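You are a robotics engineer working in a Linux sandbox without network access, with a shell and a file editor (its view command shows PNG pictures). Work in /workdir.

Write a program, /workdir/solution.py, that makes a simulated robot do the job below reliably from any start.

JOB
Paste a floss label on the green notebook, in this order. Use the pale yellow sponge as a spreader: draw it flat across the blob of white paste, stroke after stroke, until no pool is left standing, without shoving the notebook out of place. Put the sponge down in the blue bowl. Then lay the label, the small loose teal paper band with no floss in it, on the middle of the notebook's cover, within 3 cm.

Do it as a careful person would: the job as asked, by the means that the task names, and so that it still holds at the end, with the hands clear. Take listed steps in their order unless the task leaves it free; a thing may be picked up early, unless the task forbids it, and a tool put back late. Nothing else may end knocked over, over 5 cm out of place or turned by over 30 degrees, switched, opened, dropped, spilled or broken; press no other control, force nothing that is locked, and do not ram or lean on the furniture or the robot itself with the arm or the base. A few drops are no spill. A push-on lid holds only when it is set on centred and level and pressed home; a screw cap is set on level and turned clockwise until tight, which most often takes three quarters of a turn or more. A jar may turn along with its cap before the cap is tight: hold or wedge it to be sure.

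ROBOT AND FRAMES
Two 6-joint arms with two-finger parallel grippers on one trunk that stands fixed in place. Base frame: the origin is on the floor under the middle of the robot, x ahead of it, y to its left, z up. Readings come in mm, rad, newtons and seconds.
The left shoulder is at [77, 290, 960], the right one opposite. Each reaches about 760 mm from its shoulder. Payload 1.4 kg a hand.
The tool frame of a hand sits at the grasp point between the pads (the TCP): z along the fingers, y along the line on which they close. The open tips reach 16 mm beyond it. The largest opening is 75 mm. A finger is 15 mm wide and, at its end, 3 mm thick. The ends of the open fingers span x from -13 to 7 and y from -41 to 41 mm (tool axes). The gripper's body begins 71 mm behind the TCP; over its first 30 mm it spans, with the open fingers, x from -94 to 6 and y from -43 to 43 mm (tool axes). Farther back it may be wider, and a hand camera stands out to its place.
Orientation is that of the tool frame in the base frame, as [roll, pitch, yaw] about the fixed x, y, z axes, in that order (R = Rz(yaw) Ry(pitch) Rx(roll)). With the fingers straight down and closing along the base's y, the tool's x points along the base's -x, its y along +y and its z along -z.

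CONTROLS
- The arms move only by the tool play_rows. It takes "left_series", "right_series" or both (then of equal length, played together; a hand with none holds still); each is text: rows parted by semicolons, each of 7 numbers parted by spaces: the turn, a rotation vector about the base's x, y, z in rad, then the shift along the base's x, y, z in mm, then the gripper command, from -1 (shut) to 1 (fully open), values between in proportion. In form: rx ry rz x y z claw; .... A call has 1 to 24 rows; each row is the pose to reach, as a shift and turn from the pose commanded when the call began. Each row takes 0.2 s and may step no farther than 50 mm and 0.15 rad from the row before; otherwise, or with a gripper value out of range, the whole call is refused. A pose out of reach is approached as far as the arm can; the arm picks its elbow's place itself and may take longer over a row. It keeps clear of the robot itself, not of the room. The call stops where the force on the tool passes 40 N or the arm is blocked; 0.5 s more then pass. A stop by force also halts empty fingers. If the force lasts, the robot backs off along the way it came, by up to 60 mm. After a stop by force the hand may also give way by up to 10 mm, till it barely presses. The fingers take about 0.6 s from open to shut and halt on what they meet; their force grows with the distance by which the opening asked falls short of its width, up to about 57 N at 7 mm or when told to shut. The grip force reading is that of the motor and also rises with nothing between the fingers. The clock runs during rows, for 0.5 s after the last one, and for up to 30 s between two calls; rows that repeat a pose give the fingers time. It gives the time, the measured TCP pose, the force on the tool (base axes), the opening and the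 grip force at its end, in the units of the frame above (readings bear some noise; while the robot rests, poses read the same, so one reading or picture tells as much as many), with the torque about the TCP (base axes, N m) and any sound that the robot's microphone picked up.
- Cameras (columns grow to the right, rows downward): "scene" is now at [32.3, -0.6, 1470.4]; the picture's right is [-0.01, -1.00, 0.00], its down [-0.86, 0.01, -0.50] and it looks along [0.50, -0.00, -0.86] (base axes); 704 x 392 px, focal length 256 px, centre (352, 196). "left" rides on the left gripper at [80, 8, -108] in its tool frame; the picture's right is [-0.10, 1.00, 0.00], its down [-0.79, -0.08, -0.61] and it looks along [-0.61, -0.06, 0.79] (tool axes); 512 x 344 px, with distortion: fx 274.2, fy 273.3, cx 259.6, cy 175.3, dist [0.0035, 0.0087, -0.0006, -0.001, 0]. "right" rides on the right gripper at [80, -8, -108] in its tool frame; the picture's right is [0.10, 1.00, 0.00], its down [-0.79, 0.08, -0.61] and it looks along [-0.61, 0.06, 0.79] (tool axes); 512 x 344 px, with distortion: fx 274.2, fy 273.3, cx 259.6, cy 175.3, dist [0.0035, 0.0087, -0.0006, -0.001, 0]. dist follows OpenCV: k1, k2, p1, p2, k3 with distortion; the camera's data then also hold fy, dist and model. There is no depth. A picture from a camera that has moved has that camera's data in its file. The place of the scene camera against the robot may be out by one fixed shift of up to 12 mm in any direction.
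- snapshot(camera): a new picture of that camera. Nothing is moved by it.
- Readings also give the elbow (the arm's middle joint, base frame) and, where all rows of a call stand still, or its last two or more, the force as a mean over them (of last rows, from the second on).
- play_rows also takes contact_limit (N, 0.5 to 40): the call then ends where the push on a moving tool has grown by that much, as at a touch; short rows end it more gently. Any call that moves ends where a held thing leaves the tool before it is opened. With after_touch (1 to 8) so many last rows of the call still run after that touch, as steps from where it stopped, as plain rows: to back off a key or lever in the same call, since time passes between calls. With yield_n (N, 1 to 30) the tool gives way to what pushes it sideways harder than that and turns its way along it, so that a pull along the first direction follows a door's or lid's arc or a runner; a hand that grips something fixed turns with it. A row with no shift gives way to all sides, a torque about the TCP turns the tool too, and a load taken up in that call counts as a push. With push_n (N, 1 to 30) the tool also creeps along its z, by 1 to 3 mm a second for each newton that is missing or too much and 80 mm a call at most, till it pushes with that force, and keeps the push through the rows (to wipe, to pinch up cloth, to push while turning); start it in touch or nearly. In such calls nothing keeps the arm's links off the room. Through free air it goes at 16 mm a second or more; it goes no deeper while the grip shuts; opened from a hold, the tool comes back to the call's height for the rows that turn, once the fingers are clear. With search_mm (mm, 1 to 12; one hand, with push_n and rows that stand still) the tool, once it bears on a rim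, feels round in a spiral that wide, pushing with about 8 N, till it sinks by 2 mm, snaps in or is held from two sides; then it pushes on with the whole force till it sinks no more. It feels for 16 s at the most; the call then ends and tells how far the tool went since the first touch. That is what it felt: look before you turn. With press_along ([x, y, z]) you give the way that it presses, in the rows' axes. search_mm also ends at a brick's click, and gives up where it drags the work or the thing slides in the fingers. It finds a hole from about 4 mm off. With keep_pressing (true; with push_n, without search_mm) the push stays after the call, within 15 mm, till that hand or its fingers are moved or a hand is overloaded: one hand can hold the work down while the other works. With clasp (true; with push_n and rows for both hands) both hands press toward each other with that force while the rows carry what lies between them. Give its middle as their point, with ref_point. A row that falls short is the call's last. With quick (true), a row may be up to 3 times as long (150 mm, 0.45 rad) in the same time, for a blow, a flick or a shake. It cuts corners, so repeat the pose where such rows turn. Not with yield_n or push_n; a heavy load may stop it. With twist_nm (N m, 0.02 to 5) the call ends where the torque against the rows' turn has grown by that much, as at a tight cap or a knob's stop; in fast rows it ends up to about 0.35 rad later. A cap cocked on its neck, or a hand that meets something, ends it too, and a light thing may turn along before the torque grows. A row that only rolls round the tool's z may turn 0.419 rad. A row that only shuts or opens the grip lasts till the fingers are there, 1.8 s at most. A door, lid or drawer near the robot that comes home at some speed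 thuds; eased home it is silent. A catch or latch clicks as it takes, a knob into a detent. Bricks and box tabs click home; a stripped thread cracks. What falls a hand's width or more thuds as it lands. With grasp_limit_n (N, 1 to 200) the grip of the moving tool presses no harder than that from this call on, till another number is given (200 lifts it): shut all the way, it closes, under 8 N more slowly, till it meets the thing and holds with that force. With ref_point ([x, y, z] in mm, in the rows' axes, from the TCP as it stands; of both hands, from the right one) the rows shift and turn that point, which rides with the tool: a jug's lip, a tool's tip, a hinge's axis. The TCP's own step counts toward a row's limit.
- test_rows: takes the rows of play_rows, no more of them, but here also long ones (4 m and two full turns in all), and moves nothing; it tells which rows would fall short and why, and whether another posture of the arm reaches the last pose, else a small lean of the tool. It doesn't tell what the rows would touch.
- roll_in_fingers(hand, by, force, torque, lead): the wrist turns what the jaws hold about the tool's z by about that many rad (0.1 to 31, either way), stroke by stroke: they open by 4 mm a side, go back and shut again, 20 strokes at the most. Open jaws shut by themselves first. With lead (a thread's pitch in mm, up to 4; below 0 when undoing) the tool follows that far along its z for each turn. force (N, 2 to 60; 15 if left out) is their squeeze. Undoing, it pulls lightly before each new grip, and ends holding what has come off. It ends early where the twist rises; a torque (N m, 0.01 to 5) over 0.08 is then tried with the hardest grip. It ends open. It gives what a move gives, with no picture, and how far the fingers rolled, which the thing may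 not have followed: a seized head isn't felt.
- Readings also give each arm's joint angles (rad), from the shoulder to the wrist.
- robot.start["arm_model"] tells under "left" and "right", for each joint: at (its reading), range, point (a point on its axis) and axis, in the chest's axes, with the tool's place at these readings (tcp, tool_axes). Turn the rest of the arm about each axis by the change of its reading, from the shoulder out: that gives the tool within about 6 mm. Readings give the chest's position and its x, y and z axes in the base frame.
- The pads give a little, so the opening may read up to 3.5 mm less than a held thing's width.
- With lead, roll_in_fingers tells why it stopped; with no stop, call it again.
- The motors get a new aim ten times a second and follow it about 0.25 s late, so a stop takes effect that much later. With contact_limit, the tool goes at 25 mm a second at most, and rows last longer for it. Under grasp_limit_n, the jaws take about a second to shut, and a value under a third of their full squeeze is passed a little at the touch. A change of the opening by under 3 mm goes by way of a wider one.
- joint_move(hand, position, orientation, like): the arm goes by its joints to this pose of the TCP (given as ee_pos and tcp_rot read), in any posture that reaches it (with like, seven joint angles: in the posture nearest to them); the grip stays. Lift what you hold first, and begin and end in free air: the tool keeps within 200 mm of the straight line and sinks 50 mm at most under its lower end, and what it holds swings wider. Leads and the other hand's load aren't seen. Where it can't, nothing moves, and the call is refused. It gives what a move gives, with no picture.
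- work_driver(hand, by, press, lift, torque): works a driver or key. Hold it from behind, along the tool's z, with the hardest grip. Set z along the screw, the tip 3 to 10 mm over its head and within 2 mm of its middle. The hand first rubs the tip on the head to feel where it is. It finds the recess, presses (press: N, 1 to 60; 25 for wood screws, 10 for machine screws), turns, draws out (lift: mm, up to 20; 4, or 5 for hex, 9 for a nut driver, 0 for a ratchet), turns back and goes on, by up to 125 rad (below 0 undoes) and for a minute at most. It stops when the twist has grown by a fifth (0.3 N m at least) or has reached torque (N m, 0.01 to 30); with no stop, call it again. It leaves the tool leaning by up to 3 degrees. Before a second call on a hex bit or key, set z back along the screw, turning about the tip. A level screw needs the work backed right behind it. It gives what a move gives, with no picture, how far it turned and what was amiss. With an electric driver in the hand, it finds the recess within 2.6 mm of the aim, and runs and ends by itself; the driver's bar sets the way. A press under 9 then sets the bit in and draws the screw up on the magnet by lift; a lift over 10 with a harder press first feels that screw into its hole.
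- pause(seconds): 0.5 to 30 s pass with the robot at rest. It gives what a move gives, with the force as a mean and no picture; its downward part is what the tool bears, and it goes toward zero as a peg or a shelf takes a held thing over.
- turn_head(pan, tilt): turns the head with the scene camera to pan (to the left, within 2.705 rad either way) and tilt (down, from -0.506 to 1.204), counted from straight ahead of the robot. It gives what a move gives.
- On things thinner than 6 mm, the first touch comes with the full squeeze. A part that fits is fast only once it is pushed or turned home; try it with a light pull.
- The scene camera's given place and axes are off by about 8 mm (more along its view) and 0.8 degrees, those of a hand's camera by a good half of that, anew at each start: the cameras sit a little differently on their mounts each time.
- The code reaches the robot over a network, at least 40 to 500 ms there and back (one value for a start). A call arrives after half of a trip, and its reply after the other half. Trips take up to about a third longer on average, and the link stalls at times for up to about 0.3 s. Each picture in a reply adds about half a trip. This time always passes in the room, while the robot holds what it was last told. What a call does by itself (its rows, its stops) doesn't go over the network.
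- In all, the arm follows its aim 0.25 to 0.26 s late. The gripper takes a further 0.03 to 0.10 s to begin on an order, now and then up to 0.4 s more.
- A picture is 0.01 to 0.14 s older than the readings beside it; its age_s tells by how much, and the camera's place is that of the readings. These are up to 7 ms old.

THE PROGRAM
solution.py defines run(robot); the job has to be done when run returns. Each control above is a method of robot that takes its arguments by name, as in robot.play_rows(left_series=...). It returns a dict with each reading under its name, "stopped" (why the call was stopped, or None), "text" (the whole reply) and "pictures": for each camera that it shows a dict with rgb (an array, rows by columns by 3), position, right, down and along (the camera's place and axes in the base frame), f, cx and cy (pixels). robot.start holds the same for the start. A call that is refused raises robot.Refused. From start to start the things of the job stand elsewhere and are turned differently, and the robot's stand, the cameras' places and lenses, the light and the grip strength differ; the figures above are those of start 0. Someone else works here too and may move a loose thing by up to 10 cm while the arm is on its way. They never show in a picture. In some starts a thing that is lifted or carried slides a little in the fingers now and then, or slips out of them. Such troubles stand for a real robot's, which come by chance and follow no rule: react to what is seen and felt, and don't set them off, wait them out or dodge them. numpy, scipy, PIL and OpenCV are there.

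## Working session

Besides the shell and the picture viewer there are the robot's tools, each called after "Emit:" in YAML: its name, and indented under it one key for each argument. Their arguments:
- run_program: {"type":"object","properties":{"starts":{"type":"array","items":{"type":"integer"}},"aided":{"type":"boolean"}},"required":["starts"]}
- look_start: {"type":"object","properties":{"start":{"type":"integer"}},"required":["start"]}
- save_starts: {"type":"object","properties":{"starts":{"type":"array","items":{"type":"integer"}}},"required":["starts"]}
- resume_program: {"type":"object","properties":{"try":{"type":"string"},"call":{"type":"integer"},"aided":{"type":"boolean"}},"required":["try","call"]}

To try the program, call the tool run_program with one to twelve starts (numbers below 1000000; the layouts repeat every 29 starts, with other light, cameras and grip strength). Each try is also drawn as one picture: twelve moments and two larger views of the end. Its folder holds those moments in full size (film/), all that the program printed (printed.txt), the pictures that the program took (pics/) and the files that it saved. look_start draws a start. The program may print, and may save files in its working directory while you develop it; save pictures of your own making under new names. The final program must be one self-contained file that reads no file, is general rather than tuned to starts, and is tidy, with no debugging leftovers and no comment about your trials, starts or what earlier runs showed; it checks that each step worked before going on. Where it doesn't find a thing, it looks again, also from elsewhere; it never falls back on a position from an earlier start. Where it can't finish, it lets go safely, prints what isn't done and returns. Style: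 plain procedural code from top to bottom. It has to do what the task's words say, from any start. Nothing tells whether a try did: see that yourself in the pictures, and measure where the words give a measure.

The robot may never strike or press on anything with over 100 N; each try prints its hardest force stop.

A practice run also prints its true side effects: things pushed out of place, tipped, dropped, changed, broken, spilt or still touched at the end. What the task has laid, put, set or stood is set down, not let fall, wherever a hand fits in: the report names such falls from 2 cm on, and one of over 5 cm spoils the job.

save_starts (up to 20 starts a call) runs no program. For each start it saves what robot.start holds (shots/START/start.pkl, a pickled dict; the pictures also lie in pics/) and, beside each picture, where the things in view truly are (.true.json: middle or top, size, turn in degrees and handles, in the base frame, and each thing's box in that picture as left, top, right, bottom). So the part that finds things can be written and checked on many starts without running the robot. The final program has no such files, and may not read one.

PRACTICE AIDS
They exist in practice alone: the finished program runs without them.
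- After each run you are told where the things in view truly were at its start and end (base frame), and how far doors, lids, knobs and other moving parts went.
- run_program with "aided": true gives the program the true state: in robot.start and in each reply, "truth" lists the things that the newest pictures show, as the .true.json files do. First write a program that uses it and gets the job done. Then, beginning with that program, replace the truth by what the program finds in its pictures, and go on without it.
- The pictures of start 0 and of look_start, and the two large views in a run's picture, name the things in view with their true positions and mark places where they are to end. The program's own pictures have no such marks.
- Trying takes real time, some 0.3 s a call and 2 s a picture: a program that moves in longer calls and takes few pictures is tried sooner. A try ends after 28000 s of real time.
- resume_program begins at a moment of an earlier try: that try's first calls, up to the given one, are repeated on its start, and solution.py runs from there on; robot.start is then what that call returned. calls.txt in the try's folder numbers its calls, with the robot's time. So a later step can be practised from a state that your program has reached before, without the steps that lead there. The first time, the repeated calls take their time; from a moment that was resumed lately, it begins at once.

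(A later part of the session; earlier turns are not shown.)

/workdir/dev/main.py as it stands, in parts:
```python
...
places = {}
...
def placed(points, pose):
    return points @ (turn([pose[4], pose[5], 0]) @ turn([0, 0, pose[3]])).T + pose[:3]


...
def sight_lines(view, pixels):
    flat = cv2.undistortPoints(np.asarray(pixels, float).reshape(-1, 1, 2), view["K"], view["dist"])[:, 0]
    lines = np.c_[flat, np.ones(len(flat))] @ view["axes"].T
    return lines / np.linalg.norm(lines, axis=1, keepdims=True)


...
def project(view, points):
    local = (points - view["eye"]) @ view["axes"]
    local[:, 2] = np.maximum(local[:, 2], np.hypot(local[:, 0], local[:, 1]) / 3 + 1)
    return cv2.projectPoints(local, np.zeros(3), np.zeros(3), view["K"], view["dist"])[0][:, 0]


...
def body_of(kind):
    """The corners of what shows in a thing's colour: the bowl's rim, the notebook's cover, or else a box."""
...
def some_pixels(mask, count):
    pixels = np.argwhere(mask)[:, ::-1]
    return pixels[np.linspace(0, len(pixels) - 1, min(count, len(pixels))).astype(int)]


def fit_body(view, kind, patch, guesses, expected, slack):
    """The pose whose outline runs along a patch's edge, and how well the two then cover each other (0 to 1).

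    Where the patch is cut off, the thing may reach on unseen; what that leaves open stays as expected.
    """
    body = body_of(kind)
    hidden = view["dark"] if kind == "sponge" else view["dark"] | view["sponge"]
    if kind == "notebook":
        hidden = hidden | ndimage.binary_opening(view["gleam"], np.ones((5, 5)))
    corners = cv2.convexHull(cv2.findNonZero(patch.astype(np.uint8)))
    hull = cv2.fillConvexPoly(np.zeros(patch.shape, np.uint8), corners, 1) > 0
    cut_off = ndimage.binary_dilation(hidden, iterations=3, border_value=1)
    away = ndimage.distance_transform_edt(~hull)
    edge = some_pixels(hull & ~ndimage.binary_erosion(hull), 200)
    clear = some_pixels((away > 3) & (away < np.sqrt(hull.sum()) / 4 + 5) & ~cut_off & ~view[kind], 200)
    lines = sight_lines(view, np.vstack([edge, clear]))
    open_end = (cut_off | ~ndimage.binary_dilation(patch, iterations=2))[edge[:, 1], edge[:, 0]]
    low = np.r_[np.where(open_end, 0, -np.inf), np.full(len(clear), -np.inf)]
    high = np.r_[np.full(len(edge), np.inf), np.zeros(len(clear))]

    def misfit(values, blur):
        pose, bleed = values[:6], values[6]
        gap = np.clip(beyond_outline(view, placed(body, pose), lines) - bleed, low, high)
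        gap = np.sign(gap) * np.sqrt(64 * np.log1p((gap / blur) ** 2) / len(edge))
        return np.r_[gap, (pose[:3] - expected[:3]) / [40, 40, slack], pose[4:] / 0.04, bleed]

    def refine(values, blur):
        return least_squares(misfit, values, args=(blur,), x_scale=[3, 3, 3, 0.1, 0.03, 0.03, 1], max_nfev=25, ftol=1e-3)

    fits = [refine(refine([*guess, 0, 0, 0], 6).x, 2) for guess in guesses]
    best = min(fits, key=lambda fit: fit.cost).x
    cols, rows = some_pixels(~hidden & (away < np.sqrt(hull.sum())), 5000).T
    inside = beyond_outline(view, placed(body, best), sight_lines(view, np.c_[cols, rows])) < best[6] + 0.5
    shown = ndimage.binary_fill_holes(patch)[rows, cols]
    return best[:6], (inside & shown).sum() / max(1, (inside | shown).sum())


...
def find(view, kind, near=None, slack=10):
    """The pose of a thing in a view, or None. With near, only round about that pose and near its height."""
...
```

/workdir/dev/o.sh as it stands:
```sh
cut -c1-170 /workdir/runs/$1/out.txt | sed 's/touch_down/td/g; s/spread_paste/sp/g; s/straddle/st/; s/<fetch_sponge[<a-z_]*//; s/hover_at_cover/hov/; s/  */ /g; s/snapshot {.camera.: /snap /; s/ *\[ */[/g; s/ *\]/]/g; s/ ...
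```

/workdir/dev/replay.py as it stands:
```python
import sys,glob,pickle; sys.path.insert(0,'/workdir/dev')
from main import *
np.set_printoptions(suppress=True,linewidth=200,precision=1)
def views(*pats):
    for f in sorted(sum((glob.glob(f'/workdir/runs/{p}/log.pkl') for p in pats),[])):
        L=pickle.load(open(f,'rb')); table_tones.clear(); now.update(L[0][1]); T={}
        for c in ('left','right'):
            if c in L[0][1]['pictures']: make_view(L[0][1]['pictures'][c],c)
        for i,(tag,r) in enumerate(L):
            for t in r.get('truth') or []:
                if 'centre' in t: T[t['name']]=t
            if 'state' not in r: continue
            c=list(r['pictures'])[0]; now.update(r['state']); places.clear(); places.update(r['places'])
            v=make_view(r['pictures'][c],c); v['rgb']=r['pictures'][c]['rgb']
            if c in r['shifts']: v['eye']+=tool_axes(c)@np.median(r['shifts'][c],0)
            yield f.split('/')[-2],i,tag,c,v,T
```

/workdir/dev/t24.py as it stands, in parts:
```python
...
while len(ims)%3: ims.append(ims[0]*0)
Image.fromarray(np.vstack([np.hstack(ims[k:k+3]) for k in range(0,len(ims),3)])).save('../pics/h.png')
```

Emit:
run_program:
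  starts: [23,13,15,18,19,21,24,25,27]
  aided: true

```text
start 23: the program ran to its end; ended at 151 s after 107 calls; force stops 0; side effects: none; picture: runs/020_start23/film.png
truly, at the start (base frame, mm): dabbing sponge middle [437.0, -120.0, 774.0]; water bowl top [389.0, -332.0, 765.0], turned 178.0 degrees; empty skein band middle [576.0, 315.0, 763.0], turned -20.0 degrees; pattern notebook middle [481.0, 18.0, 766.0], turned 102.0 degrees; water bowl middle [389.0, -332.0, 788.0], turned 178.0 degrees; practice hoop middle [690.0, -198.0, 765.0], turned -70.0 degrees
truly, at the end (base frame, mm): dabbing sponge middle [397.0, -333.0, 780.0]; water bowl top [389.0, -332.0, 765.0], turned 178.0 degrees; empty skein band middle [481.0, 20.0, 776.0], turned -52.0 degrees; pattern notebook middle [481.0, 18.0, 766.0], turned 102.0 degrees; water bowl middle [389.0, -332.0, 788.0], turned 178.0 degrees; winder crank middle [634.0, -580.0, 823.0], turned to 0.0 degrees (shut 0.0, open 360.0)
truly, parts that move: winder crank turns from 0 (shut) to 360 (open) degrees: 0 at the start, 0 to 0 on the way, 0 at the end; winder chuck turns from 0 (shut) to 360 (open) degrees: 0 at the start, 0 to 0 on the way, 0 at the end; practice hoop screw turns from -360 (shut) to 0 (open) degrees: 0 at the start, 0 to 0 on the way, 0 at the end
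Done: the label lies 4 mm from the middle of the cover.

start 13: the program ran to its end; ended at 250 s after 183 calls; force stops 0; side effects: none; picture: runs/020_start13/film.png
truly, at the start (base frame, mm): dabbing sponge middle [329.0, -161.0, 774.0]; water bowl top [390.0, -331.0, 765.0], turned -50.0 degrees; empty skein band middle [466.0, 430.0, 763.0], turned -168.0 degrees; pattern notebook middle [440.0, 50.0, 766.0], turned 0.0 degrees; water bowl middle [390.0, -331.0, 788.0], turned -50.0 degrees; practice hoop middle [640.0, -148.0, 765.0], turned -70.0 degrees; floss cone middle [615.0, -320.0, 824.0], turned -90.0 degrees
truly, at the end (base frame, mm): dabbing sponge middle [396.0, -332.0, 779.0]; water bowl top [390.0, -331.0, 765.0], turned -50.0 degrees; empty skein band middle [442.0, 50.0, 776.0], turned 165.0 degrees; pattern notebook middle [440.0, 49.0, 766.0], turned 0.0 degrees; water bowl middle [390.0, -331.0, 788.0], turned -50.0 degrees; winder crank middle [584.0, -530.0, 823.0], turned to 0.0 degrees (shut 0.0, open 360.0); winder chuck middle [615.0, -430.0, 806.0], turned to 0.0 degrees (shut 0.0, open 360.0); floss cone middle [615.0, -320.0, 824.0], turned -90.0 degrees
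truly, parts that move: winder chuck turns from 0 (shut) to 360 (open) degrees: 0 at the start, 0 to 0 on the way, 0 at the end; winder crank turns from 0 (shut) to 360 (open) degrees: 0 at the start, 0 to 0 on the way, 0 at the end; hoop thumb screw turns from -360 (shut) to 360 (open) degrees: -0 at the start, -0 to -0 on the way, -0 at the end; practice hoop screw turns from -360 (shut) to 0 (open) degrees: 0 at the start, 0 to 0 on the way, 0 at the end
Trying to lay the label on the cover: the label slipped out of the fingers
Trying to lay the label on the cover: the label slipped out of the fingers
Trying to lay the label on the cover: the label slipped out of the fingers
Done: the label lies 1 mm from the middle of the cover.

start 15: the program ran to its end; ended at 147 s after 103 calls; force stops 0; side effects: none; picture: runs/020_start15/film.png
truly, at the start (base frame, mm): dabbing sponge middle [417.0, -79.0, 774.0]; water bowl top [408.0, -316.0, 765.0], turned -116.0 degrees; empty skein band middle [336.0, 266.0, 763.0], turned -44.0 degrees; pattern notebook middle [440.0, 100.0, 766.0], turned 0.0 degrees; water bowl middle [408.0, -316.0, 788.0], turned -116.0 degrees; practice hoop middle [640.0, -98.0, 765.0], turned -70.0 degrees; floss cone middle [615.0, -270.0, 824.0], turned -90.0 degrees; winder chuck middle [615.0, -380.0, 806.0], turned to 0.0 degrees (shut 0.0, open 360.0)
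truly, at the end (base frame, mm): dabbing sponge middle [414.0, -318.0, 779.0]; water bowl top [408.0, -316.0, 765.0], turned -116.0 degrees; empty skein band middle [437.0, 97.0, 776.0], turned -47.0 degrees; pattern notebook middle [440.0, 100.0, 766.0], turned 0.0 degrees; water bowl middle [408.0, -316.0, 788.0], turned -116.0 degrees; winder crank middle [584.0, -480.0, 823.0], turned to 0.0 degrees (shut 0.0, open 360.0); winder chuck middle [615.0, -380.0, 806.0], turned to 0.0 degrees (shut 0.0, open 360.0)
truly, parts that move: winder chuck turns from 0 (shut) to 360 (open) degrees: 0 at the start, 0 to 0 on the way, 0 at the end; winder crank turns from 0 (shut) to 360 (open) degrees: 0 at the start, 0 to 0 on the way, 0 at the end; hoop thumb screw turns from -360 (shut) to 360 (open) degrees: -0 at the start, -0 to -0 on the way, -0 at the end
Done: the label lies 5 mm from the middle of the cover.

start 18: the program ran to its end; ended at 174 s after 102 calls; force stops 0; side effects: none; picture: runs/020_start18/film.png
truly, at the start (base frame, mm): dabbing sponge middle [366.0, -111.0, 774.0]; water bowl top [500.0, -356.0, 765.0], turned 83.0 degrees; empty skein band middle [440.0, 343.0, 763.0], turned 133.0 degrees; pattern notebook middle [490.0, 50.0, 766.0], turned 0.0 degrees; water bowl middle [500.0, -356.0, 788.0], turned 83.0 degrees; practice hoop middle [690.0, -148.0, 765.0], turned -70.0 degrees; floss cone middle [665.0, -320.0, 824.0], turned -90.0 degrees
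truly, at the end (base frame, mm): dabbing sponge middle [502.0, -360.0, 779.0]; water bowl top [500.0, -356.0, 765.0], turned 83.0 degrees; empty skein band middle [493.0, 46.0, 776.0], turned 127.0 degrees; pattern notebook middle [490.0, 50.0, 766.0], turned 0.0 degrees; water bowl middle [500.0, -356.0, 788.0], turned 83.0 degrees; winder crank middle [634.0, -530.0, 823.0], turned to 0.0 degrees (shut 0.0, open 360.0)
truly, parts that move: winder crank turns from 0 (shut) to 360 (open) degrees: 0 at the start, 0 to 0 on the way, 0 at the end; winder chuck turns from 0 (shut) to 360 (open) degrees: 0 at the start, 0 to 0 on the way, 0 at the end; practice hoop screw turns from -360 (shut) to 0 (open) degrees: 0 at the start, 0 to 0 on the way, 0 at the end
Done: the label lies 5 mm from the middle of the cover.

start 19: the program ran to its end; ended at 173 s after 107 calls; force stops 0; side effects: none; picture: runs/020_start19/film.png
truly, at the start (base frame, mm): dabbing sponge middle [408.0, -193.0, 774.0]; water bowl top [473.0, -337.0, 765.0], turned -4.0 degrees; empty skein band middle [554.0, 237.0, 763.0], turned -4.0 degrees; pattern notebook middle [490.0, 0.0, 766.0], turned 0.0 degrees; water bowl middle [473.0, -337.0, 788.0], turned -4.0 degrees; practice hoop middle [690.0, -198.0, 765.0], turned -70.0 degrees
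truly, at the end (base frame, mm): dabbing sponge middle [480.0, -337.0, 779.0]; water bowl top [473.0, -337.0, 765.0], turned -4.0 degrees; empty skein band middle [496.0, -2.0, 776.0], turned -54.0 degrees; pattern notebook middle [490.0, 0.0, 766.0], turned 0.0 degrees; water bowl middle [473.0, -337.0, 788.0], turned -4.0 degrees; winder crank middle [634.0, -580.0, 823.0], turned to 0.0 degrees (shut 0.0, open 360.0)
truly, parts that move: winder crank turns from 0 (shut) to 360 (open) degrees: 0 at the start, 0 to 0 on the way, 0 at the end; winder chuck turns from 0 (shut) to 360 (open) degrees: 0 at the start, 0 to 0 on the way, 0 at the end; practice hoop screw turns from -360 (shut) to 0 (open) degrees: 0 at the start, 0 to 0 on the way, 0 at the end
Done: the label lies 7 mm from the middle of the cover.

start 21: the program ran to its end; ended at 155 s after 102 calls; force stops 0; side effects: none; picture: runs/020_start21/film.png
truly, at the start (base frame, mm): dabbing sponge middle [319.0, -117.0, 774.0]; water bowl top [377.0, -316.0, 765.0], turned 146.0 degrees; empty skein band middle [432.0, 363.0, 763.0], turned -39.0 degrees; pattern notebook middle [440.0, 50.0, 766.0], turned 0.0 degrees; water bowl middle [377.0, -316.0, 788.0], turned 146.0 degrees; practice hoop middle [640.0, -148.0, 765.0], turned -70.0 degrees; floss cone middle [615.0, -320.0, 824.0], turned -90.0 degrees
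truly, at the end (base frame, mm): dabbing sponge middle [385.0, -317.0, 780.0]; water bowl top [377.0, -316.0, 765.0], turned 146.0 degrees; empty skein band middle [442.0, 42.0, 776.0], turned -57.0 degrees; pattern notebook middle [440.0, 50.0, 766.0], turned 0.0 degrees; water bowl middle [377.0, -316.0, 788.0], turned 146.0 degrees; winder crank middle [584.0, -530.0, 823.0], turned to 0.0 degrees (shut 0.0, open 360.0); winder chuck middle [615.0, -430.0, 806.0], turned to 0.0 degrees (shut 0.0, open 360.0); floss cone middle [615.0, -320.0, 824.0], turned -90.0 degrees
truly, parts that move: winder chuck turns from 0 (shut) to 360 (open) degrees: 0 at the start, 0 to 0 on the way, 0 at the end; winder crank turns from 0 (shut) to 360 (open) degrees: 0 at the start, 0 to 0 on the way, 0 at the end; practice hoop screw turns from -360 (shut) to 0 (open) degrees: 0 at the start, 0 to 0 on the way, 0 at the end; hoop thumb screw turns from -360 (shut) to 360 (open) degrees: -0 at the start, -0 to -0 on the way, -0 at the end
Done: the label lies 9 mm from the middle of the cover.

start 24: the program ran to its end; ended at 181 s after 104 calls; force stops 0; side effects: none; picture: runs/020_start24/film.png
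truly, at the start (base frame, mm): dabbing sponge middle [445.0, -170.0, 774.0]; water bowl top [547.0, -357.0, 765.0], turned 179.0 degrees; empty skein band middle [392.0, 236.0, 763.0], turned 33.0 degrees; pattern notebook middle [490.0, 50.0, 766.0], turned 0.0 degrees; water bowl middle [547.0, -357.0, 788.0], turned 179.0 degrees; winder crank middle [634.0, -530.0, 823.0], turned to 0.0 degrees (shut 0.0, open 360.0)
truly, at the end (base frame, mm): dabbing sponge middle [554.0, -357.0, 779.0]; water bowl top [547.0, -357.0, 765.0], turned 179.0 degrees; empty skein band middle [487.0, 50.0, 776.0], turned -49.0 degrees; pattern notebook middle [490.0, 50.0, 766.0], turned 0.0 degrees; water bowl middle [547.0, -357.0, 788.0], turned 179.0 degrees; winder crank middle [634.0, -530.0, 823.0], turned to 0.0 degrees (shut 0.0, open 360.0)
truly, parts that move: winder crank turns from 0 (shut) to 360 (open) degrees: 0 at the start, 0 to 0 on the way, 0 at the end; winder chuck turns from 0 (shut) to 360 (open) degrees: 0 at the start, 0 to 0 on the way, 0 at the end; practice hoop screw turns from -360 (shut) to 0 (open) degrees: 0 at the start, 0 to 0 on the way, 0 at the end; hoop thumb screw turns from -360 (shut) to 360 (open) degrees: -0 at the start, -0 to -0 on the way, -0 at the end
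Done: the label lies 2 mm from the middle of the cover.

start 25: the program ran to its end; ended at 183 s after 143 calls; force stops 0; side effects: none; picture: runs/020_start25/film.png
truly, at the start (base frame, mm): dabbing sponge middle [411.0, -176.0, 774.0]; water bowl top [405.0, -345.0, 765.0], turned -166.0 degrees; empty skein band middle [427.0, 373.0, 763.0], turned -130.0 degrees; pattern notebook middle [440.0, 50.0, 766.0], turned 0.0 degrees; water bowl middle [405.0, -345.0, 788.0], turned -166.0 degrees; winder crank middle [584.0, -530.0, 823.0], turned to 0.0 degrees (shut 0.0, open 360.0); winder chuck middle [615.0, -430.0, 806.0], turned to 0.0 degrees (shut 0.0, open 360.0); floss cone middle [615.0, -320.0, 824.0], turned -90.0 degrees
truly, at the end (base frame, mm): dabbing sponge middle [412.0, -345.0, 779.0]; water bowl top [405.0, -345.0, 765.0], turned -166.0 degrees; empty skein band middle [445.0, 47.0, 776.0], turned 126.0 degrees; pattern notebook middle [440.0, 50.0, 766.0], turned 0.0 degrees; water bowl middle [405.0, -345.0, 788.0], turned -166.0 degrees; winder crank middle [584.0, -530.0, 823.0], turned to 0.0 degrees (shut 0.0, open 360.0); winder chuck middle [615.0, -430.0, 806.0], turned to 0.0 degrees (shut 0.0, open 360.0); floss cone middle [615.0, -320.0, 824.0], turned -90.0 degrees
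truly, parts that move: winder crank turns from 0 (shut) to 360 (open) degrees: 0 at the start, 0 to 0 on the way, 0 at the end; winder chuck turns from 0 (shut) to 360 (open) degrees: 0 at the start, 0 to 0 on the way, 0 at the end; practice hoop screw turns from -360 (shut) to 0 (open) degrees: 0 at the start, 0 to 0 on the way, 0 at the end; hoop thumb screw turns from -360 (shut) to 360 (open) degrees: -0 at the start, -0 to -0 on the way, -0 at the end
Trying to lay the label on the cover: the label slipped out of the fingers
Trying to lay the label on the cover: the label slipped out of the fingers
Done: the label lies 8 mm from the middle of the cover.

start 27: the program ran to its end; ended at 162 s after 103 calls; force stops 0; side effects: none; picture: runs/020_start27/film.png
truly, at the start (base frame, mm): dabbing sponge middle [417.0, -230.0, 774.0]; water bowl top [498.0, -404.0, 765.0], turned -125.0 degrees; empty skein band middle [406.0, 377.0, 763.0], turned 123.0 degrees; pattern notebook middle [490.0, 50.0, 766.0], turned 0.0 degrees; water bowl middle [498.0, -404.0, 788.0], turned -125.0 degrees; winder crank middle [634.0, -530.0, 823.0], turned to 0.0 degrees (shut 0.0, open 360.0); winder chuck middle [665.0, -430.0, 806.0], turned to 0.0 degrees (shut 0.0, open 360.0)
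truly, at the end (base frame, mm): dabbing sponge middle [503.0, -402.0, 779.0]; water bowl top [498.0, -404.0, 765.0], turned -125.0 degrees; empty skein band middle [490.0, 50.0, 776.0], turned 130.0 degrees; pattern notebook middle [490.0, 50.0, 766.0], turned 0.0 degrees; water bowl middle [498.0, -404.0, 788.0], turned -125.0 degrees; winder crank middle [634.0, -530.0, 823.0], turned to 0.0 degrees (shut 0.0, open 360.0)
truly, parts that move: winder crank turns from 0 (shut) to 360 (open) degrees: 0 at the start, 0 to 0 on the way, 0 at the end; winder chuck turns from 0 (shut) to 360 (open) degrees: 0 at the start, 0 to 0 on the way, 0 at the end; practice hoop screw turns from -360 (shut) to 0 (open) degrees: 0 at the start, 0 to 0 on the way, 0 at the end
Done: the label lies 1 mm from the middle of the cover.
```

```bash
cd /workdir; cat /tmp/t25.txt; sh dev/o.sh 020_start13 | awk '/lay_label|label/{f=1} f' | cut -c1-150 | head -150
```

```text
017_start7 8 right sponge new 15 old 3 diff 18 dyaw 1
017_start7 19 right sponge new 14 old 5 diff 12 dyaw 1
019_start20 18 right sponge new 22 old 9 diff 13 dyaw 8
019_start22 4 scene label new 23 old 23 diff 0 dyaw 16
(True, 'sponge') 52 [[15.0, 15.0, 0.3, 0.5, 0.4, 0.3], [39.7, 39.9, 0.6, 1.0, 0.5, 0.4], [41.3, 40.9, 0.8, 2.2, 0.7, 0.8]]
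(True, 'label') 52 [[16.2, 16.0, 0.3, 1.7, 0.4, 0.5], [33.0, 32.9, 0.7, 6.8, 0.4, 0.6], [46.4, 46.4, 1.6, 16.0, 0.5, 0.6]]
(True, 'notebook') 52 [[16.3, 16.3, 1.1, 0.1, 0.5, 0.4], [23.5, 24.4, 1.5, 0.3, 0.6, 0.4], [34.0, 35.2, 2.0, 0.7, 0.6, 0.5]]
(True, 'bowl') 52 [[16.1, 16.1, 0.3, 0.0, 0.2, 0.2], [28.3, 28.6, 0.7, 0.0, 0.3, 0.3], [32.7, 32.7, 0.9, 0.0, 0.3, 0.3]]
(False, 'sponge') 48 [[10.5, 9.6, 1.3, 0.1, 0.5, 0.5], [20.4, 18.4, 4.9, 0.8, 0.7, 0.6], [23.7, 22.8, 18.0, 7.7, 1.3, 1.5]]
(False, 'bowl') 22 [[5.0, 5.2, 0.2, 0.0, 0.2, 0.3], [9.1, 9.1, 0.5, 0.0, 0.3, 0.4], [12.2, 12.3, 1.0, 0.0, 0.3, 0.4]]
(False, 'label') 47 [[5.6, 6.1, 0.9, 0.3, 0.4, 0.5], [11.1, 11.6, 1.6, 0.6, 0.5, 0.6], [16.7, 16.9, 2.6, 1.4, 0.6, 0.7]]
 65 turn_head {'pan': 0, 'tilt': 1.0} survey<label_on_middle<lay_label
 66 snap 'scene'} look<survey<label_on_middle<lay_label
 find notebook[441.7 48.4 760.9 90 -0.2 -0.6] m[0.99] true[440, 50, 766] 0.0
 find label[465.5 432.6 759.7 30.4 -0.1 0.1] m[0.77] true[466, 430, 763] -168.0
 grip_attitude[30.4 17.2]
 67 t98 l go<st[433.9 413.2 868.6][30 -17 -0] lag[-1 -1 4] q 1.712 Fz 0.4 g 43.9 0.1 
 68 snap 'left'} look<st
 locate_camera[[1.3, -5.1, 4.7],[1.1, -5.4, 5.1]]
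 find label[466.5 425.6 753.9 31.4 -0.3 0.8] m[0.89] true[466, 430, 763] -168.0
 grip_attitude[31.4 17.2]
 69 t100 l go<st[458.9 420 792.9][31 -18 -0] lag[4 1 6] q 1.737 Fz 2.8 g 43.9 0.0 
 70 snap 'left'} look<st
 find label[472.3 430.2 749.1 32 -0.5 0.9] m[0.92] true[466, 430, 763] -168.0
 71 t102 l td<st[468 427 763.9][31 -17 0] lag[-2 -2 3] q 1.691 Fz 1.9 g 43.9 0.0 
 72 t103 l sh<td<st[470.3 427.7 761.6][31 -17 0] lag[1 -1 5] q 1.691 Fz 1.7 g 43.9 0.0 
 73 t104 l sh<td<st[472.3 428.7 758.5][31 -18 -0] lag[3 0 5] q 1.693 Fz 1.2 g 43.9 0.0 
 74 t105 l sh<td<st[472.6 427.7 757.6][31 -18 -0] lag[3 -1 8] q 1.693 Fz 3.8 g 43.9 0.0 
 75 t106 l sh<td<st[472.5 428.1 757.4][31 -18 -0] lag[3 0 12] q 1.693 Fz 5.8 g 43.9 0.2 
 76 t107 l sh<st[472.1 428.5 757.9][31 -18 -0] lag[2 0 0] q 1.693 Fz -0.3 g 43.9 0.2 
 77 snap 'left'} look<st
 find label[466.7 429.6 757 33.3 -0.9 1.3] m[0.89] true[466, 430, 763] -168.0
 78 t109 l go<rise[468.1 426.7 785.6][31 -17 0] lag[-2 -2 -7] q 1.653 Fz -3.4 g 43.9 0.2 
 grip_attitude[33.3 17.2]
 79 t110 l go<st[455.1 422.1 786.2][33 -17 0] lag[0 0 -4] q 1.731 Fz -1.4 g 43.9 0.0 
 80 snap 'left'} look<st
 find label[466.5 428.4 756.6 32.7 -0.3 0.8] m[0.9] true[466, 430, 763] -168.0
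 81 t112 l td<st[461.4 424.6 769.3][33 -17 -0] lag[-3 -2 1] q 1.719 Fz 0.9 g 43.9 0.0 
 82 t113 l sh<td<st[464.1 424.8 767.7][33 -17 -0] lag[0 -2 3] q 1.719 Fz 2.9 g 43.9 0.1 
 83 t114 l sh<td<st[465.6 426 765.5][33 -17 -0] lag[2 -1 5] q 1.719 Fz 1.5 g 43.9 0.0 
 84 t115 l sh<td<st[465.2 425.8 761.2][33 -17 -0] lag[1 -1 5] q 1.719 Fz 1.4 g 43.9 0.0 
 85 t116 l sh<td<st[467 426.7 757.7][33 -18 -0] lag[3 0 5] q 1.719 Fz 2.2 g 43.9 0.0 
 86 t117 l sh<td<st[467.1 426.6 757.6][33 -18 -0] lag[3 0 9] q 1.719 Fz 3.5 g 43.9 0.0 
 87 t118 l sh<td<st[467 426.8 757.4][33 -18 -0] lag[3 0 13] q 1.719 Fz 6.8 g 43.9 0.0 
 88 t119 l sh<st[467 426.7 757.8][33 -18 -0] lag[3 0 0] q 1.719 Fz 1.1 g 43.9 0.0 
 89 snap 'left'} look<st
 find label[466.3 429.5 757.1 33.9 -0.3 1.1] m[0.87] true[466, 430, 763] -168.0
 90 t121 l sh[467 426.6 757.8][33 -18 -0] lag[3 0 0] q 1.719 Fz -0.1 g 43.9 0.2 
 91 t124 l set_gap[466 426.5 757.9][33 -17 -0] lag[2 0 1] q 1.719 Fz -0.1 g 11.6 19.8 
 92 t126 l set_gap[466 426.6 758][33 -17 -0] lag[2 0 1] q 1.719 Fz -0.5 g 11.6 20.3 
 93 t126 l go<rise[459.5 424.2 792.1][33 -16 -0] lag[-4 -3 -7] q 1.689 Fz -2.6 g 11.6 20.5 
 94 t128 l go<hov[490.1 319.8 802.5][14 -17 0] lag[48 271 -2] q 1.635 Fz -0.6 g 0.0 0.1 stopped in row 7 (left hand): the held thing 
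 95 t130 l go<rise[488.3 321.1 848.5][14 -17 0] lag[-2 1 -7] q 1.538 Fz -2.2 g 0.0 0.1 
 96 t133 l go<park[247.8 481.1 992.4][29 1 -0] lag[3 1 -3] q 1.545 Fz -1.7 g 0.0 0.0 
 97 turn_head {'pan': 0, 'tilt': 1.0} survey<label_on_middle<lay_label
 98 snap 'scene'} look<survey<label_on_middle<lay_label
 find notebook[441.6 48.4 761 90 -0.2 -0.6] m[0.99] true[440, 50, 766] 0.0
 find label[490.2 327.8 759.5 57.9 -0.2 0.1] m[0.82] true[490, 326, 763] -108.0
 grip_attitude[57.9 17.2]
 99 t138 l go<st[466.4 296.5 869][58 -17 -0] lag[-5 -1 4] q 1.548 Fz 1.0 g 44.0 0.0 
100 snap 'left'} look<st
 locate_camera[[1.3, -5.1, 4.7],[1.1, -5.4, 5.1],[1.3, -5.5, 5.1]]
 find label[486.9 325.4 754.3 53.2 -0.7 0.2] m[0.93] true[490, 326, 763] -108.0
 grip_attitude[53.2 17.2]
101 t140 l go<st[477.9 315.7 792.9][54 -18 -0] lag[-1 1 5] q 1.667 Fz 0.5 g 44.0 0.0 
102 snap 'left'} look<st
 find label[492.2 330.9 750.6 54.6 -0.4 0.8] m[0.91] true[490, 326, 763] -108.0
103 t142 l td<st[487 330 764.8][54 -17 1] lag[-3 2 2] q 1.628 Fz 2.0 g 44.0 0.0 
104 t144 l sh<td<st[488 329.9 762.4][54 -18 0] lag[-2 1 4] q 1.628 Fz 0.6 g 44.0 0.1 
105 t145 l sh<td<st[490.6 329.7 760.4][54 -18 0] lag[0 1 6] q 1.628 Fz 2.2 g 44.0 0.0 
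106 t146 l sh<td<st[491.3 330 757.6][54 -18 0] lag[1 2 7] q 1.628 Fz 2.0 g 44.0 0.1 
107 t147 l sh<td<st[491.2 330.2 757.3][54 -18 0] lag[1 2 11] q 1.628 Fz 4.0 g 44.0 0.2 
108 t148 l sh<st[491.2 330.1 757.7][54 -18 0] lag[1 2 0] q 1.628 Fz 0.4 g 44.0 0.0 
109 snap 'left'} look<st
 find label[490.6 326.7 756.9 53.1 -0.5 0.6] m[0.91] true[490, 326, 763] -108.0
110 t150 l go<rise[486.4 330.2 785.3][54 -17 1] lag[-4 2 -7] q 1.595 Fz -1.9 g 44.0 0.0 
 grip_attitude[53.1 17.2]
111 t150 l go<st[479 321.1 786.1][54 -17 1] lag[-4 5 -4] q 1.639 Fz -1.1 g 44.0 0.0 
112 snap 'left'} look<st
 find label[489.6 325 756.5 54.2 -0.7 1] m[0.89] true[490, 326, 763] -108.0
113 t152 l td<st[485.2 323.3 773.6][54 -18 0] lag[-3 1 5] q 1.639 Fz 0.3 g 44.0 0.1 
114 t153 l sh<td<st[487 323.4 769.9][54 -18 -0] lag[-1 1 5] q 1.639 Fz 0.5 g 44.0 0.1 
115 t154 l sh<td<st[487 323.8 765.9][54 -17 0] lag[-1 1 5] q 1.639 Fz 2.2 g 44.0 0.0 
116 t155 l sh<td<st[487.9 324.1 761.3][54 -17 0] lag[0 1 5] q 1.639 Fz 1.8 g 44.0 0.0 
117 t156 l sh<td<st[489.3 324 758.3][54 -18 -0] lag[1 1 6] q 1.639 Fz 1.9 g 44.0 0.1 
118 t157 l sh<td<st[490.8 323.9 757.2][54 -18 -0] lag[3 1 9] q 1.639 Fz 2.3 g 44.0 0.3 
119 t158 l sh<td<st[490.7 323.9 756.8][54 -18 -0] lag[3 1 12] q 1.641 Fz 6.6 g 44.0 0.3 
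120 t160 l sh<st[490.8 324 757.5][54 -18 -0] lag[3 1 1] q 1.639 Fz 0.0 g 44.0 0.0 
121 snap 'left'} look<st
 find label[490.2 327 756.3 52.8 -0.8 0.9] m[0.91] true[490, 326, 763] -108.0
122 t161 l sh[490.8 324 757.4][54 -18 -0] lag[3 1 1] q 1.639 Fz 0.5 g 44.0 0.0 
123 t165 l set_gap[488.3 323.8 757.4][53 -17 -0] lag[0 1 1] q 1.641 Fz -0.2 g 11.9 4.7 
124 t166 l set_gap[488.3 323.8 757.4][53 -17 -0] lag[0 1 1] q 1.641 Fz 1.6 g 11.9 4.8 
125 t167 l go<rise[485.1 323.6 791.3][53 -17 0] lag[-3 1 -7] q 1.6 Fz -1.6 g 11.9 4.7 
126 t169 l go<hov[485.6 179.9 806.1][9 -17 0] lag[44 131 1] q 1.545 Fz -1.0 g 0.0 28.6 stopped in row 9 (left hand): the held thing
127 t170 l go<rise[482.4 182.3 848.2][9 -16 0] lag[-3 2 -7] q 1.454 Fz -2.2 g 0.0 29.0 
128 t174 l go<park[247.1 481.5 991.1][29 1 0] lag[2 2 -4] q 1.548 Fz -2.1 g 0.0 29.1 
129 turn_head {'pan': 0, 'tilt': 1.0} survey<label_on_middle<lay_label
130 snap 'scene'} look<survey<label_on_middle<lay_label
 find notebook[441.6 48.3 761 89.9 -0.2 -0.6] m[0.99] true[440, 50, 766] 0.0
 find label[496.8 208.4 759.5 13.9 -0.1 0.2] m[0.85] true[495, 208, 763] 178.0
 grip_attitude[13.9 17.2]
131 t180 l go<st[455.6 204.1 863.7][14 -16 0] lag[-7 4 -1] q 1.604 Fz -0.3 g 43.7 0.0 
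132 snap 'left'} look<st
 locate_camera[[1.3, -5.1, 4.7],[1.1, -5.4, 5.1],[1.3, -5.5, 5.1],[1, -5, 4.6]]
 find label[492.9 208.5 754 18.4 -0.1 0.7] m[0.89] true[495, 208, 763] 178.0
 grip_attitude[18.4 17.2]
133 t182 l go<st[479.1 203.3 791.3][18 -17 -0] lag[-1 -1 4] q 1.634 Fz 1.3 g 43.7 0.0 
134 snap 'left'} look<st
 find label[496.6 211.4 752.7 18.6 0 0] m[0.91] true[495, 208, 763] 178.0
135 t184 l td<st[490.1 212.2 766.9][19 -17 0] lag[-4 2 2] q 1.597 Fz 2.7 g 43.7 0.0 
136 t185 l sh<td<st[492.4 211.8 765.1][19 -17 -0] lag[-1 1 4] q 1.597 Fz 2.0 g 43.7 0.1 
137 t186 l sh<td<st[493 211.4 760.5][19 -17 -0] lag[-1 1 4] q 1.597 Fz 1.5 g 43.7 0.1 
138 t187 l sh<td<st[493.9 211.4 756.9][19 -17 -0] lag[0 1 4] q 1.597 Fz 2.4 g 43.7 0.0 
139 t188 l sh<td<st[494 211.5 756.8][19 -17 -0] lag[0 1 8] q 1.597 Fz 3.1 g 43.7 0.0 
140 t189 l sh<td<st[493.9 211.3 756.6][19 -17 -0] lag[0 1 12] q 1.597 Fz 6.2 g 43.6 0.0 
141 t190 l sh<st[494 211.1 757.2][19 -17 -0] lag[0 1 1] q 1.597 Fz 0.6 g 43.7 0.0 
142 snap 'left'} look<st
 find label[495.2 210.2 756.2 17.5 0.1 0.2] m[0.94] true[495, 208, 763] 178.0
143 t192 l sh[494 211.3 757.1][19 -17 -0] lag[0 1 0] q 1.597 Fz 1.1 g 43.7 0.0 
144 t196 l set_gap[493.9 211.6 757][19 -17 -0] lag[0 1 0] q 1.599 Fz 0.5 g 11.9 7.5 
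145 t197 l set_gap[493.9 211.6 757][19 -17 -0] lag[0 1 0] q 1.599 Fz 0.9 g 11.9 8.4 
146 t198 l go<rise[488.4 213.2 789.1][19 -16 0] lag[-5 3 -10] q 1.566 Fz -2.0 g 11.9 7.6 
147 t200 l go<hov[472.1 124.2 800.4][-9 -17 0] lag[31 76 -5] q 1.524 Fz 0.3 g 0.1 18.9 stopped in row 6 (left hand): the held thing lef
148 t201 l go<rise[466.7 125.7 847.1][-9 -16 0] lag[-5 2 -8] q 1.436 Fz -2.7 g 0.1 19.7 
149 t206 l go<park[247.2 478.9 989.6][29 1 -0] lag[2 -1 -5] q 1.56 Fz -2.8 g 0.1 19.6 
150 turn_head {'pan': 0, 'tilt': 1.0} survey<label_on_middle<lay_label
151 snap 'scene'} look<survey<label_on_middle<lay_label
 find notebook[441.5 48.3 761.1 90 -0.2 -0.6] m[0.98] true[440, 50, 766] 0.0
 find label[487.3 144.1 759.7 170.6 -0 0.3] m[0.85] true[477, 142, 776] -170.0
 find label[478.8 141.4 773.1 170.7 -0 0.3] m[0.85] true[477, 142, 776] -170.0
 grip_attitude[350.7 17.2]
152 t212 l go<st[439.9 152.1 878.7][-9 -17 -0] lag[-4 5 1] q 1.588 Fz 1.1 g 44.2 0.1 
153 snap 'left'} look<st
 locate_camera[[1.3, -5.1, 4.7],[1.1, -5.4, 5.1],[1.3, -5.5, 5.1],[1, -5, 4.6],[1.2, -4.5, 4.3]]
 find label[472.6 142.8 768.8 171.6 0.7 0.9] m[0.92] true[477, 142, 776] -170.0
 grip_attitude[351.6 17.2]
154 t214 l go<st[461.6 144.9 806][-9 -17 -0] lag[2 0 4] q 1.63 Fz 1.0 g 44.2 0.0 
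155 snap 'left'} look<st
 find label[476.5 144.8 767.9 171 0.2 0.7] m[0.92] true[477, 142, 776] -170.0
156 t216 l td<st[468.8 146 780.7][-8 -17 -0] lag[-5 1 1] q 1.606 Fz 0.3 g 44.2 0.0 
157 t217 l sh<td<st[471.1 145.5 778.2][-8 -17 -0] lag[-2 0 2] q 1.606 Fz 0.3 g 44.2 0.0 
158 t218 l sh<td<st[473 145.9 774.4][-8 -17 -0] lag[-1 1 3] q 1.606 Fz 1.7 g 44.2 0.0 
159 t219 l sh<td<st[474.5 145.8 772.2][-8 -17 -0] lag[1 1 4] q 1.606 Fz 1.9 g 44.2 0.1 
160 t220 l sh<td<st[474.8 145.8 770.4][-8 -17 -0] lag[1 1 7] q 1.606 Fz 2.5 g 44.1 0.0 
161 t221 l sh<td<st[474.8 145.7 770.2][-8 -17 -0] lag[1 0 10] q 1.606 Fz 5.1 g 43.9 0.1 
162 t222 l sh<td<st[474.8 145.9 770][-8 -17 -0] lag[1 1 14] q 1.606 Fz 6.0 g 43.9 0.0 
163 t224 l sh<st[474.9 145.8 770.6][-8 -17 -0] lag[1 1 1] q 1.606 Fz -0.2 g 44.0 0.1 
164 snap 'left'} look<st
 find label[476 145.3 770 171.4 -0.2 0.2] m[0.92] true[477, 142, 776] -170.0
165 t225 l sh[474.9 145.8 770.6][-8 -17 -0] lag[1 1 1] q 1.606 Fz 0.7 g 44.0 0.1 
166 t228 l set_gap[474.3 145.5 770.3][-8 -17 -0] lag[1 0 0] q 1.609 Fz -0.2 g 11.8 4.9 
167 t230 l set_gap[474.3 145.5 770.3][-8 -17 -0] lag[1 0 0] q 1.609 Fz 0.1 g 11.8 5.0 
168 t231 l go<rise[471 147.4 804.9][-8 -16 0] lag[-3 2 -7] q 1.55 Fz -2.0 g 11.8 5.0 
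169 t233 l go<hov[443.6 53.5 807.4][-33 -18 0] lag[2 5 2] q 1.48 Fz 1.5 g 11.8 5.3 
170 snap 'left'} look<hov<lay_label
 find notebook[437.9 49.7 755.2 92.4 0.3 0.4] m[0.97] true[440, 50, 766] 0.0
171 t235 l td<set_down[440.3 55.6 784.4][-33 -18 0] lag[5 4 5] q 1.541 Fz 1.7 g 11.8 4.8 
172 t236 l sh<td<set_down[439.6 54.9 780.4][-33 -18 0] lag[4 4 5] q 1.548 Fz 1.6 g 11.8 4.8 
173 t237 l sh<td<set_down[439 54.7 775.9][-33 -18 0] lag[4 3 5] q 1.557 Fz 1.3 g 11.8 5.0 
174 t238 l sh<td<set_down[438.5 54.5 772.5][-33 -18 0] lag[3 3 5] q 1.562 Fz 2.6 g 11.8 5.1 
```

```bash
cd /workdir/dev; cat t24.py; cat > t26.py <<'EOF'
from replay import *
import main, main_v3
from PIL import Image
kind=sys.argv[1]
ims=[]
for a in sys.argv[2:]:
    r,n=a.split(':')
    for run,i,tag,c,v,T in views(r):
        if i!=int(n): continue
        im=v['rgb'].copy(); m=im.copy(); m[v[kind]]=(255,0,0); m[v['dark']]=(0,0,255)
        for mod,col in ((main,(255,0,255)),(main_v3,(0,255,0))):
            p=mod.find(v,kind,places.get(kind) if c!='scene' else None)
            print(a,mod.__name__,p)
            if p is not None:
                px=project(v,placed(body_of(kind),p)).astype(np.float32)
                cv2.polylines(im,[cv2.convexHull(px).round().astype(np.int32)],True,col,1)
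        ims.append(np.hstack([im,m])); break
Image.fromarray(np.vstack(ims)).save('../pics/h.png')
EOF
python t26.py sponge 017_start7:8 017_start7:19 019_start20:18
```

```text
from replay import *
from PIL import Image
V=pickle.load(open('/tmp/nbviews.pkl','rb')); ims=[]
for run,i,c,r,T,p0 in V:
    if f'{run}:{i}' not in sys.argv[1:]: continue
    table_tones.clear(); now.update(r['state']); make_view(p0,c); v=make_view(r['pictures'][c],c)
    if c in r['shifts']: v['eye']+=tool_axes(c)@np.median(r['shifts'][c],0)
    t=T['pattern notebook']; yaw=np.radians(t['yaw']+90); held=T['dabbing sponge' if c=='right' else 'empty skein band']['centre']
    true=np.array(t['centre'][:2])+3.5*ahead(yaw-np.pi/2)[:2]+tip(c)[:2]+3*ahead(hand_pose(c)[3])[:2]-held[:2]
    prior=np.r_[true,762,yaw,0,0]; p=find(v,'notebook',prior); print(run,i,prior,p)
    a=r['pictures'][c]['rgb'].copy(); a[v['notebook']]=(0,160,0); a[v['gleam']]=(0,200,255); a[v['dark']]=(90,0,90); a[v['sponge']]=(255,200,0)
    for q,col in ((prior,(0,0,255)),(p,(255,0,0))):
        B=placed(body_of('notebook'),q)[[0,1,3,2,0]]
        P=np.vstack([np.linspace(B[k],B[k+1],30) for k in range(4)])
        cv2.polylines(a,[project(v,P).clip(-2000,2000).astype(np.int32)],False,col,1)
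    ims.append(a[:260])
while len(ims)%3: ims.append(ims[0]*0)
Image.fromarray(np.vstack([np.hstack(ims[k:k+3]) for k in range(0,len(ims),3)])).save('../pics/h.png')
017_start7:8 main [ 416.7 -146.5  794.     4.6   -0.     0. ]
017_start7:8 main_v3 [ 412.4 -129.   771.7    1.5    0.     0. ]
017_start7:19 main [ 413.3 -146.2  776.5    1.5   -0.1    0. ]
017_start7:19 main_v3 [ 409.9 -134.7  768.7    1.5    0.     0. ]
019_start20:18 main [455.4 -96.7 766.2   1.6  -0.1  -0. ]
019_start20:18 main_v3 [457.3 -83.9 761.2   1.4  -0.   -0. ]
```

View /workdir/pics/h.png

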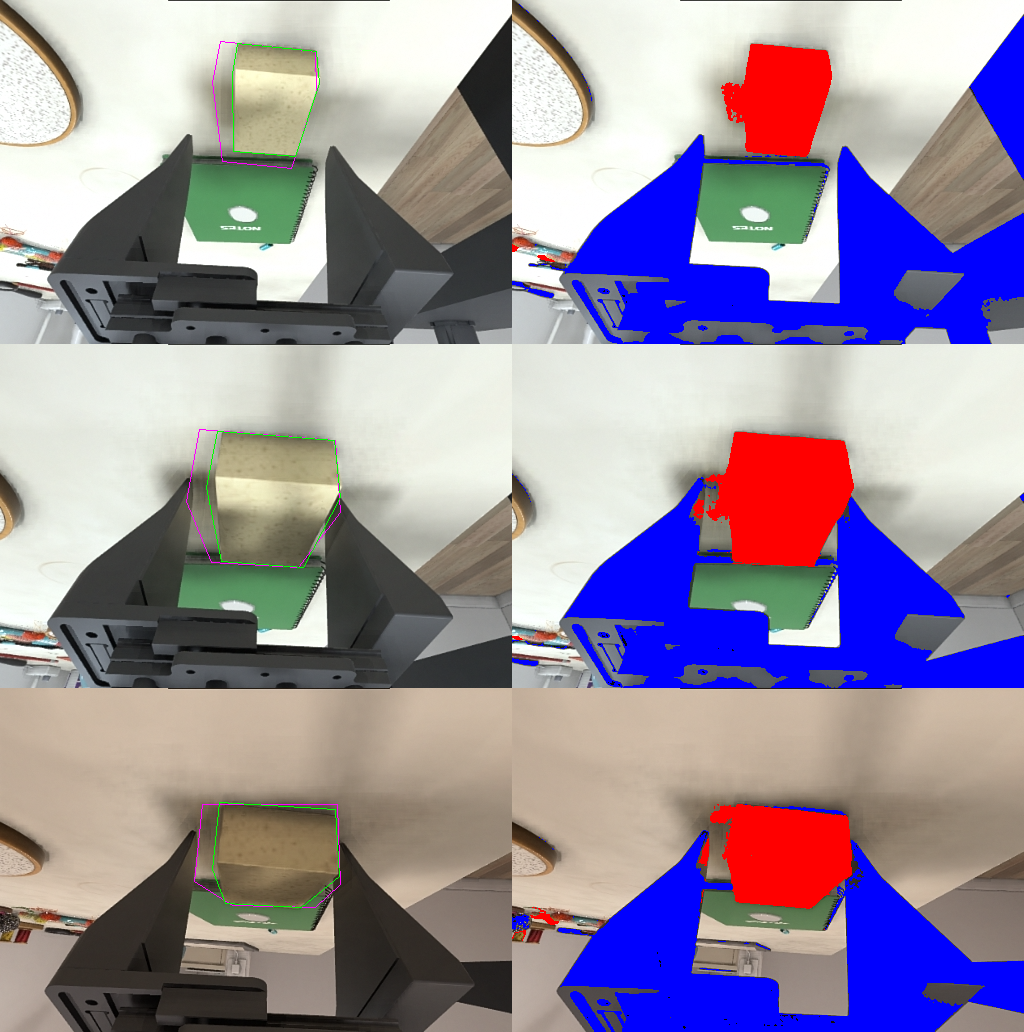

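```bash
cd /workdir/dev; python - <<'EOF'
s=open('main.py').read()
old=s[s.index('    body = body_of(kind)\n    hidden ='):s.index('    lines = sight_lines(view, np.vstack([edge, clear]))')]
new='''    body = body_of(kind)
    hidden = view["dark"] if kind == "sponge" else view["dark"] | view["sponge"]
    shown = whole = ndimage.binary_fill_holes(patch)
    if kind == "notebook":  # paste, lettering and gleams eat into the cover's patch
        hidden = hidden | ndimage.binary_opening(view["gleam"], np.ones((5, 5)))
        corners = cv2.convexHull(cv2.findNonZero(patch.astype(np.uint8)))
        whole = cv2.fillConvexPoly(np.zeros(patch.shape, np.uint8), corners, 1) > 0
    cut_off = ndimage.binary_dilation(hidden, iterations=3, border_value=1)
    away, size = ndimage.distance_transform_edt(~whole), np.sqrt(whole.sum())
    edge = some_pixels(whole & ~ndimage.binary_erosion(whole), 200)
    clear = some_pixels((away > 3) & (away < size / 4 + 5) & ~cut_off & ~view[kind], 200)
'''
s=s.replace(old,new)
s=s.replace('''(away < np.sqrt(hull.sum())), 5000).T''','''(away < size), 5000).T''')
s=s.replace('''    shown = ndimage.binary_fill_holes(patch)[rows, cols]
    return best[:6], (inside & shown).sum() / max(1, (inside | shown).sum())''','''    return best[:6], (inside & shown[rows, cols]).sum() / max(1, (inside | shown[rows, cols]).sum())''')
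open('main.py','w').write(s)
EOF
grep -n hull main.py; python t25.py '017*' '019*' '020*'
```

```text
020_start27 4 scene sponge new 36 old 999 diff 999 dyaw 0
(True, 'sponge') 93 [[15.4, 15.4, 0.0, 0.0, 0.4, 0.3], [35.1, 36.8, 0.0, 0.0, 0.4, 0.4], [40.9, 999.0, 999.0, 0.6, 0.9, 0.7]]
(True, 'label') 93 [[17.1, 17.1, 0.0, 0.0, 0.4, 0.4], [28.6, 28.6, 0.0, 0.0, 0.4, 0.5], [46.4, 46.4, 1.4, 4.6, 0.5, 0.6]]
(True, 'notebook') 93 [[14.1, 15.1, 1.1, 0.1, 0.5, 0.4], [22.9, 24.2, 1.4, 0.4, 0.6, 0.4], [34.0, 35.2, 2.0, 0.7, 0.7, 0.5]]
(True, 'bowl') 93 [[16.1, 16.1, 0.0, 0.0, 0.2, 0.3], [27.3, 27.3, 0.2, 0.0, 0.3, 0.3], [32.7, 32.7, 0.4, 0.0, 0.3, 0.3]]
(False, 'sponge') 76 [[8.1, 8.2, 0.1, 0.1, 0.5, 0.5], [14.0, 13.8, 0.6, 0.3, 0.7, 0.7], [22.8, 22.8, 1.9, 1.4, 1.5, 1.4]]
(False, 'bowl') 40 [[4.5, 4.3, 0.2, 0.0, 0.2, 0.3], [9.0, 8.9, 0.4, 0.0, 0.2, 0.4], [12.3, 12.3, 1.6, 0.0, 0.3, 0.5]]
(False, 'label') 93 [[4.9, 4.9, 0.0, 0.0, 0.4, 0.4], [10.4, 10.4, 0.0, 0.0, 0.5, 0.5], [16.9, 16.9, 0.7, 0.5, 0.6, 0.6]]
```

```bash
cd /workdir/dev; python t26.py sponge 020_start27:4; sh o.sh 020_start27 | head -20
```

```text
020_start27:4 main [ 388.1 -208.8  754.7    1.3    0.    -0. ]
020_start27:4 main_v3 None
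 locate_camera[[0.8, 7.7, 1.6]]
 locate_camera[[-2.9, -3.6, 4.4]]
 1 t4 l go<park[247 482.3 993.4][29 0 0] lag[2 2 -2] q 1.548 Fz 0.4 g 75.1 0.1 
 2 t6 r go<park[245 -479.1 995.1][-28 0 -0] lag[0 1 0] q 1.56 Fz -3.0 g 75.1 0.1 
 3 turn_head {'pan': 0, 'tilt': 1.0} survey<sp
 4 snap 'scene'} look<survey<sp
 find notebook[492.4 60 761.4 89.8 0.4 -0.2] m[0.98] true[490, 50, 766] 0.0
 find sponge[388.4 -209.2 754.9 75.7 0.4 -0.1] m[0.57, 0.46] true[417, -230, 774] None
 find bowl[498.1 -402.2 760.3 5.7 0.1 -0.1] m[0.97] true[498, -404, 788] -125.0
 grip_attitude[75.7 26.9]
 5 t14 r go<st[375.1 -263.8 854.8][75 -27 -0] lag[0 -3 2] q 2.065 Fz 0.9 g 75.1 0.1 
 6 snap 'right'} look<st
 locate_camera[[-2.9, -3.6, 4.4],[-5.2, -1.5, 6]]
 find sponge[414.3 -234.7 767.9 -31 -1.1 1.9] m[0.97] true[417, -230, 774] None
 grip_attitude[-31 26.9]
 7 t20 r go<st[368.6 -208 866][-31 -27 0] lag[0 0 0] q 2.131 Fz -0.6 g 75.1 0.0 
 8 snap 'right'} look<st
 locate_camera[[-2.9, -3.6, 4.4],[-5.2, -1.5, 6]]
 find sponge[407.4 -221.2 763 148.7 1.7 1.7] m[0.97] true[417, -230, 774] None
 grip_attitude[328.7 26.9]
```

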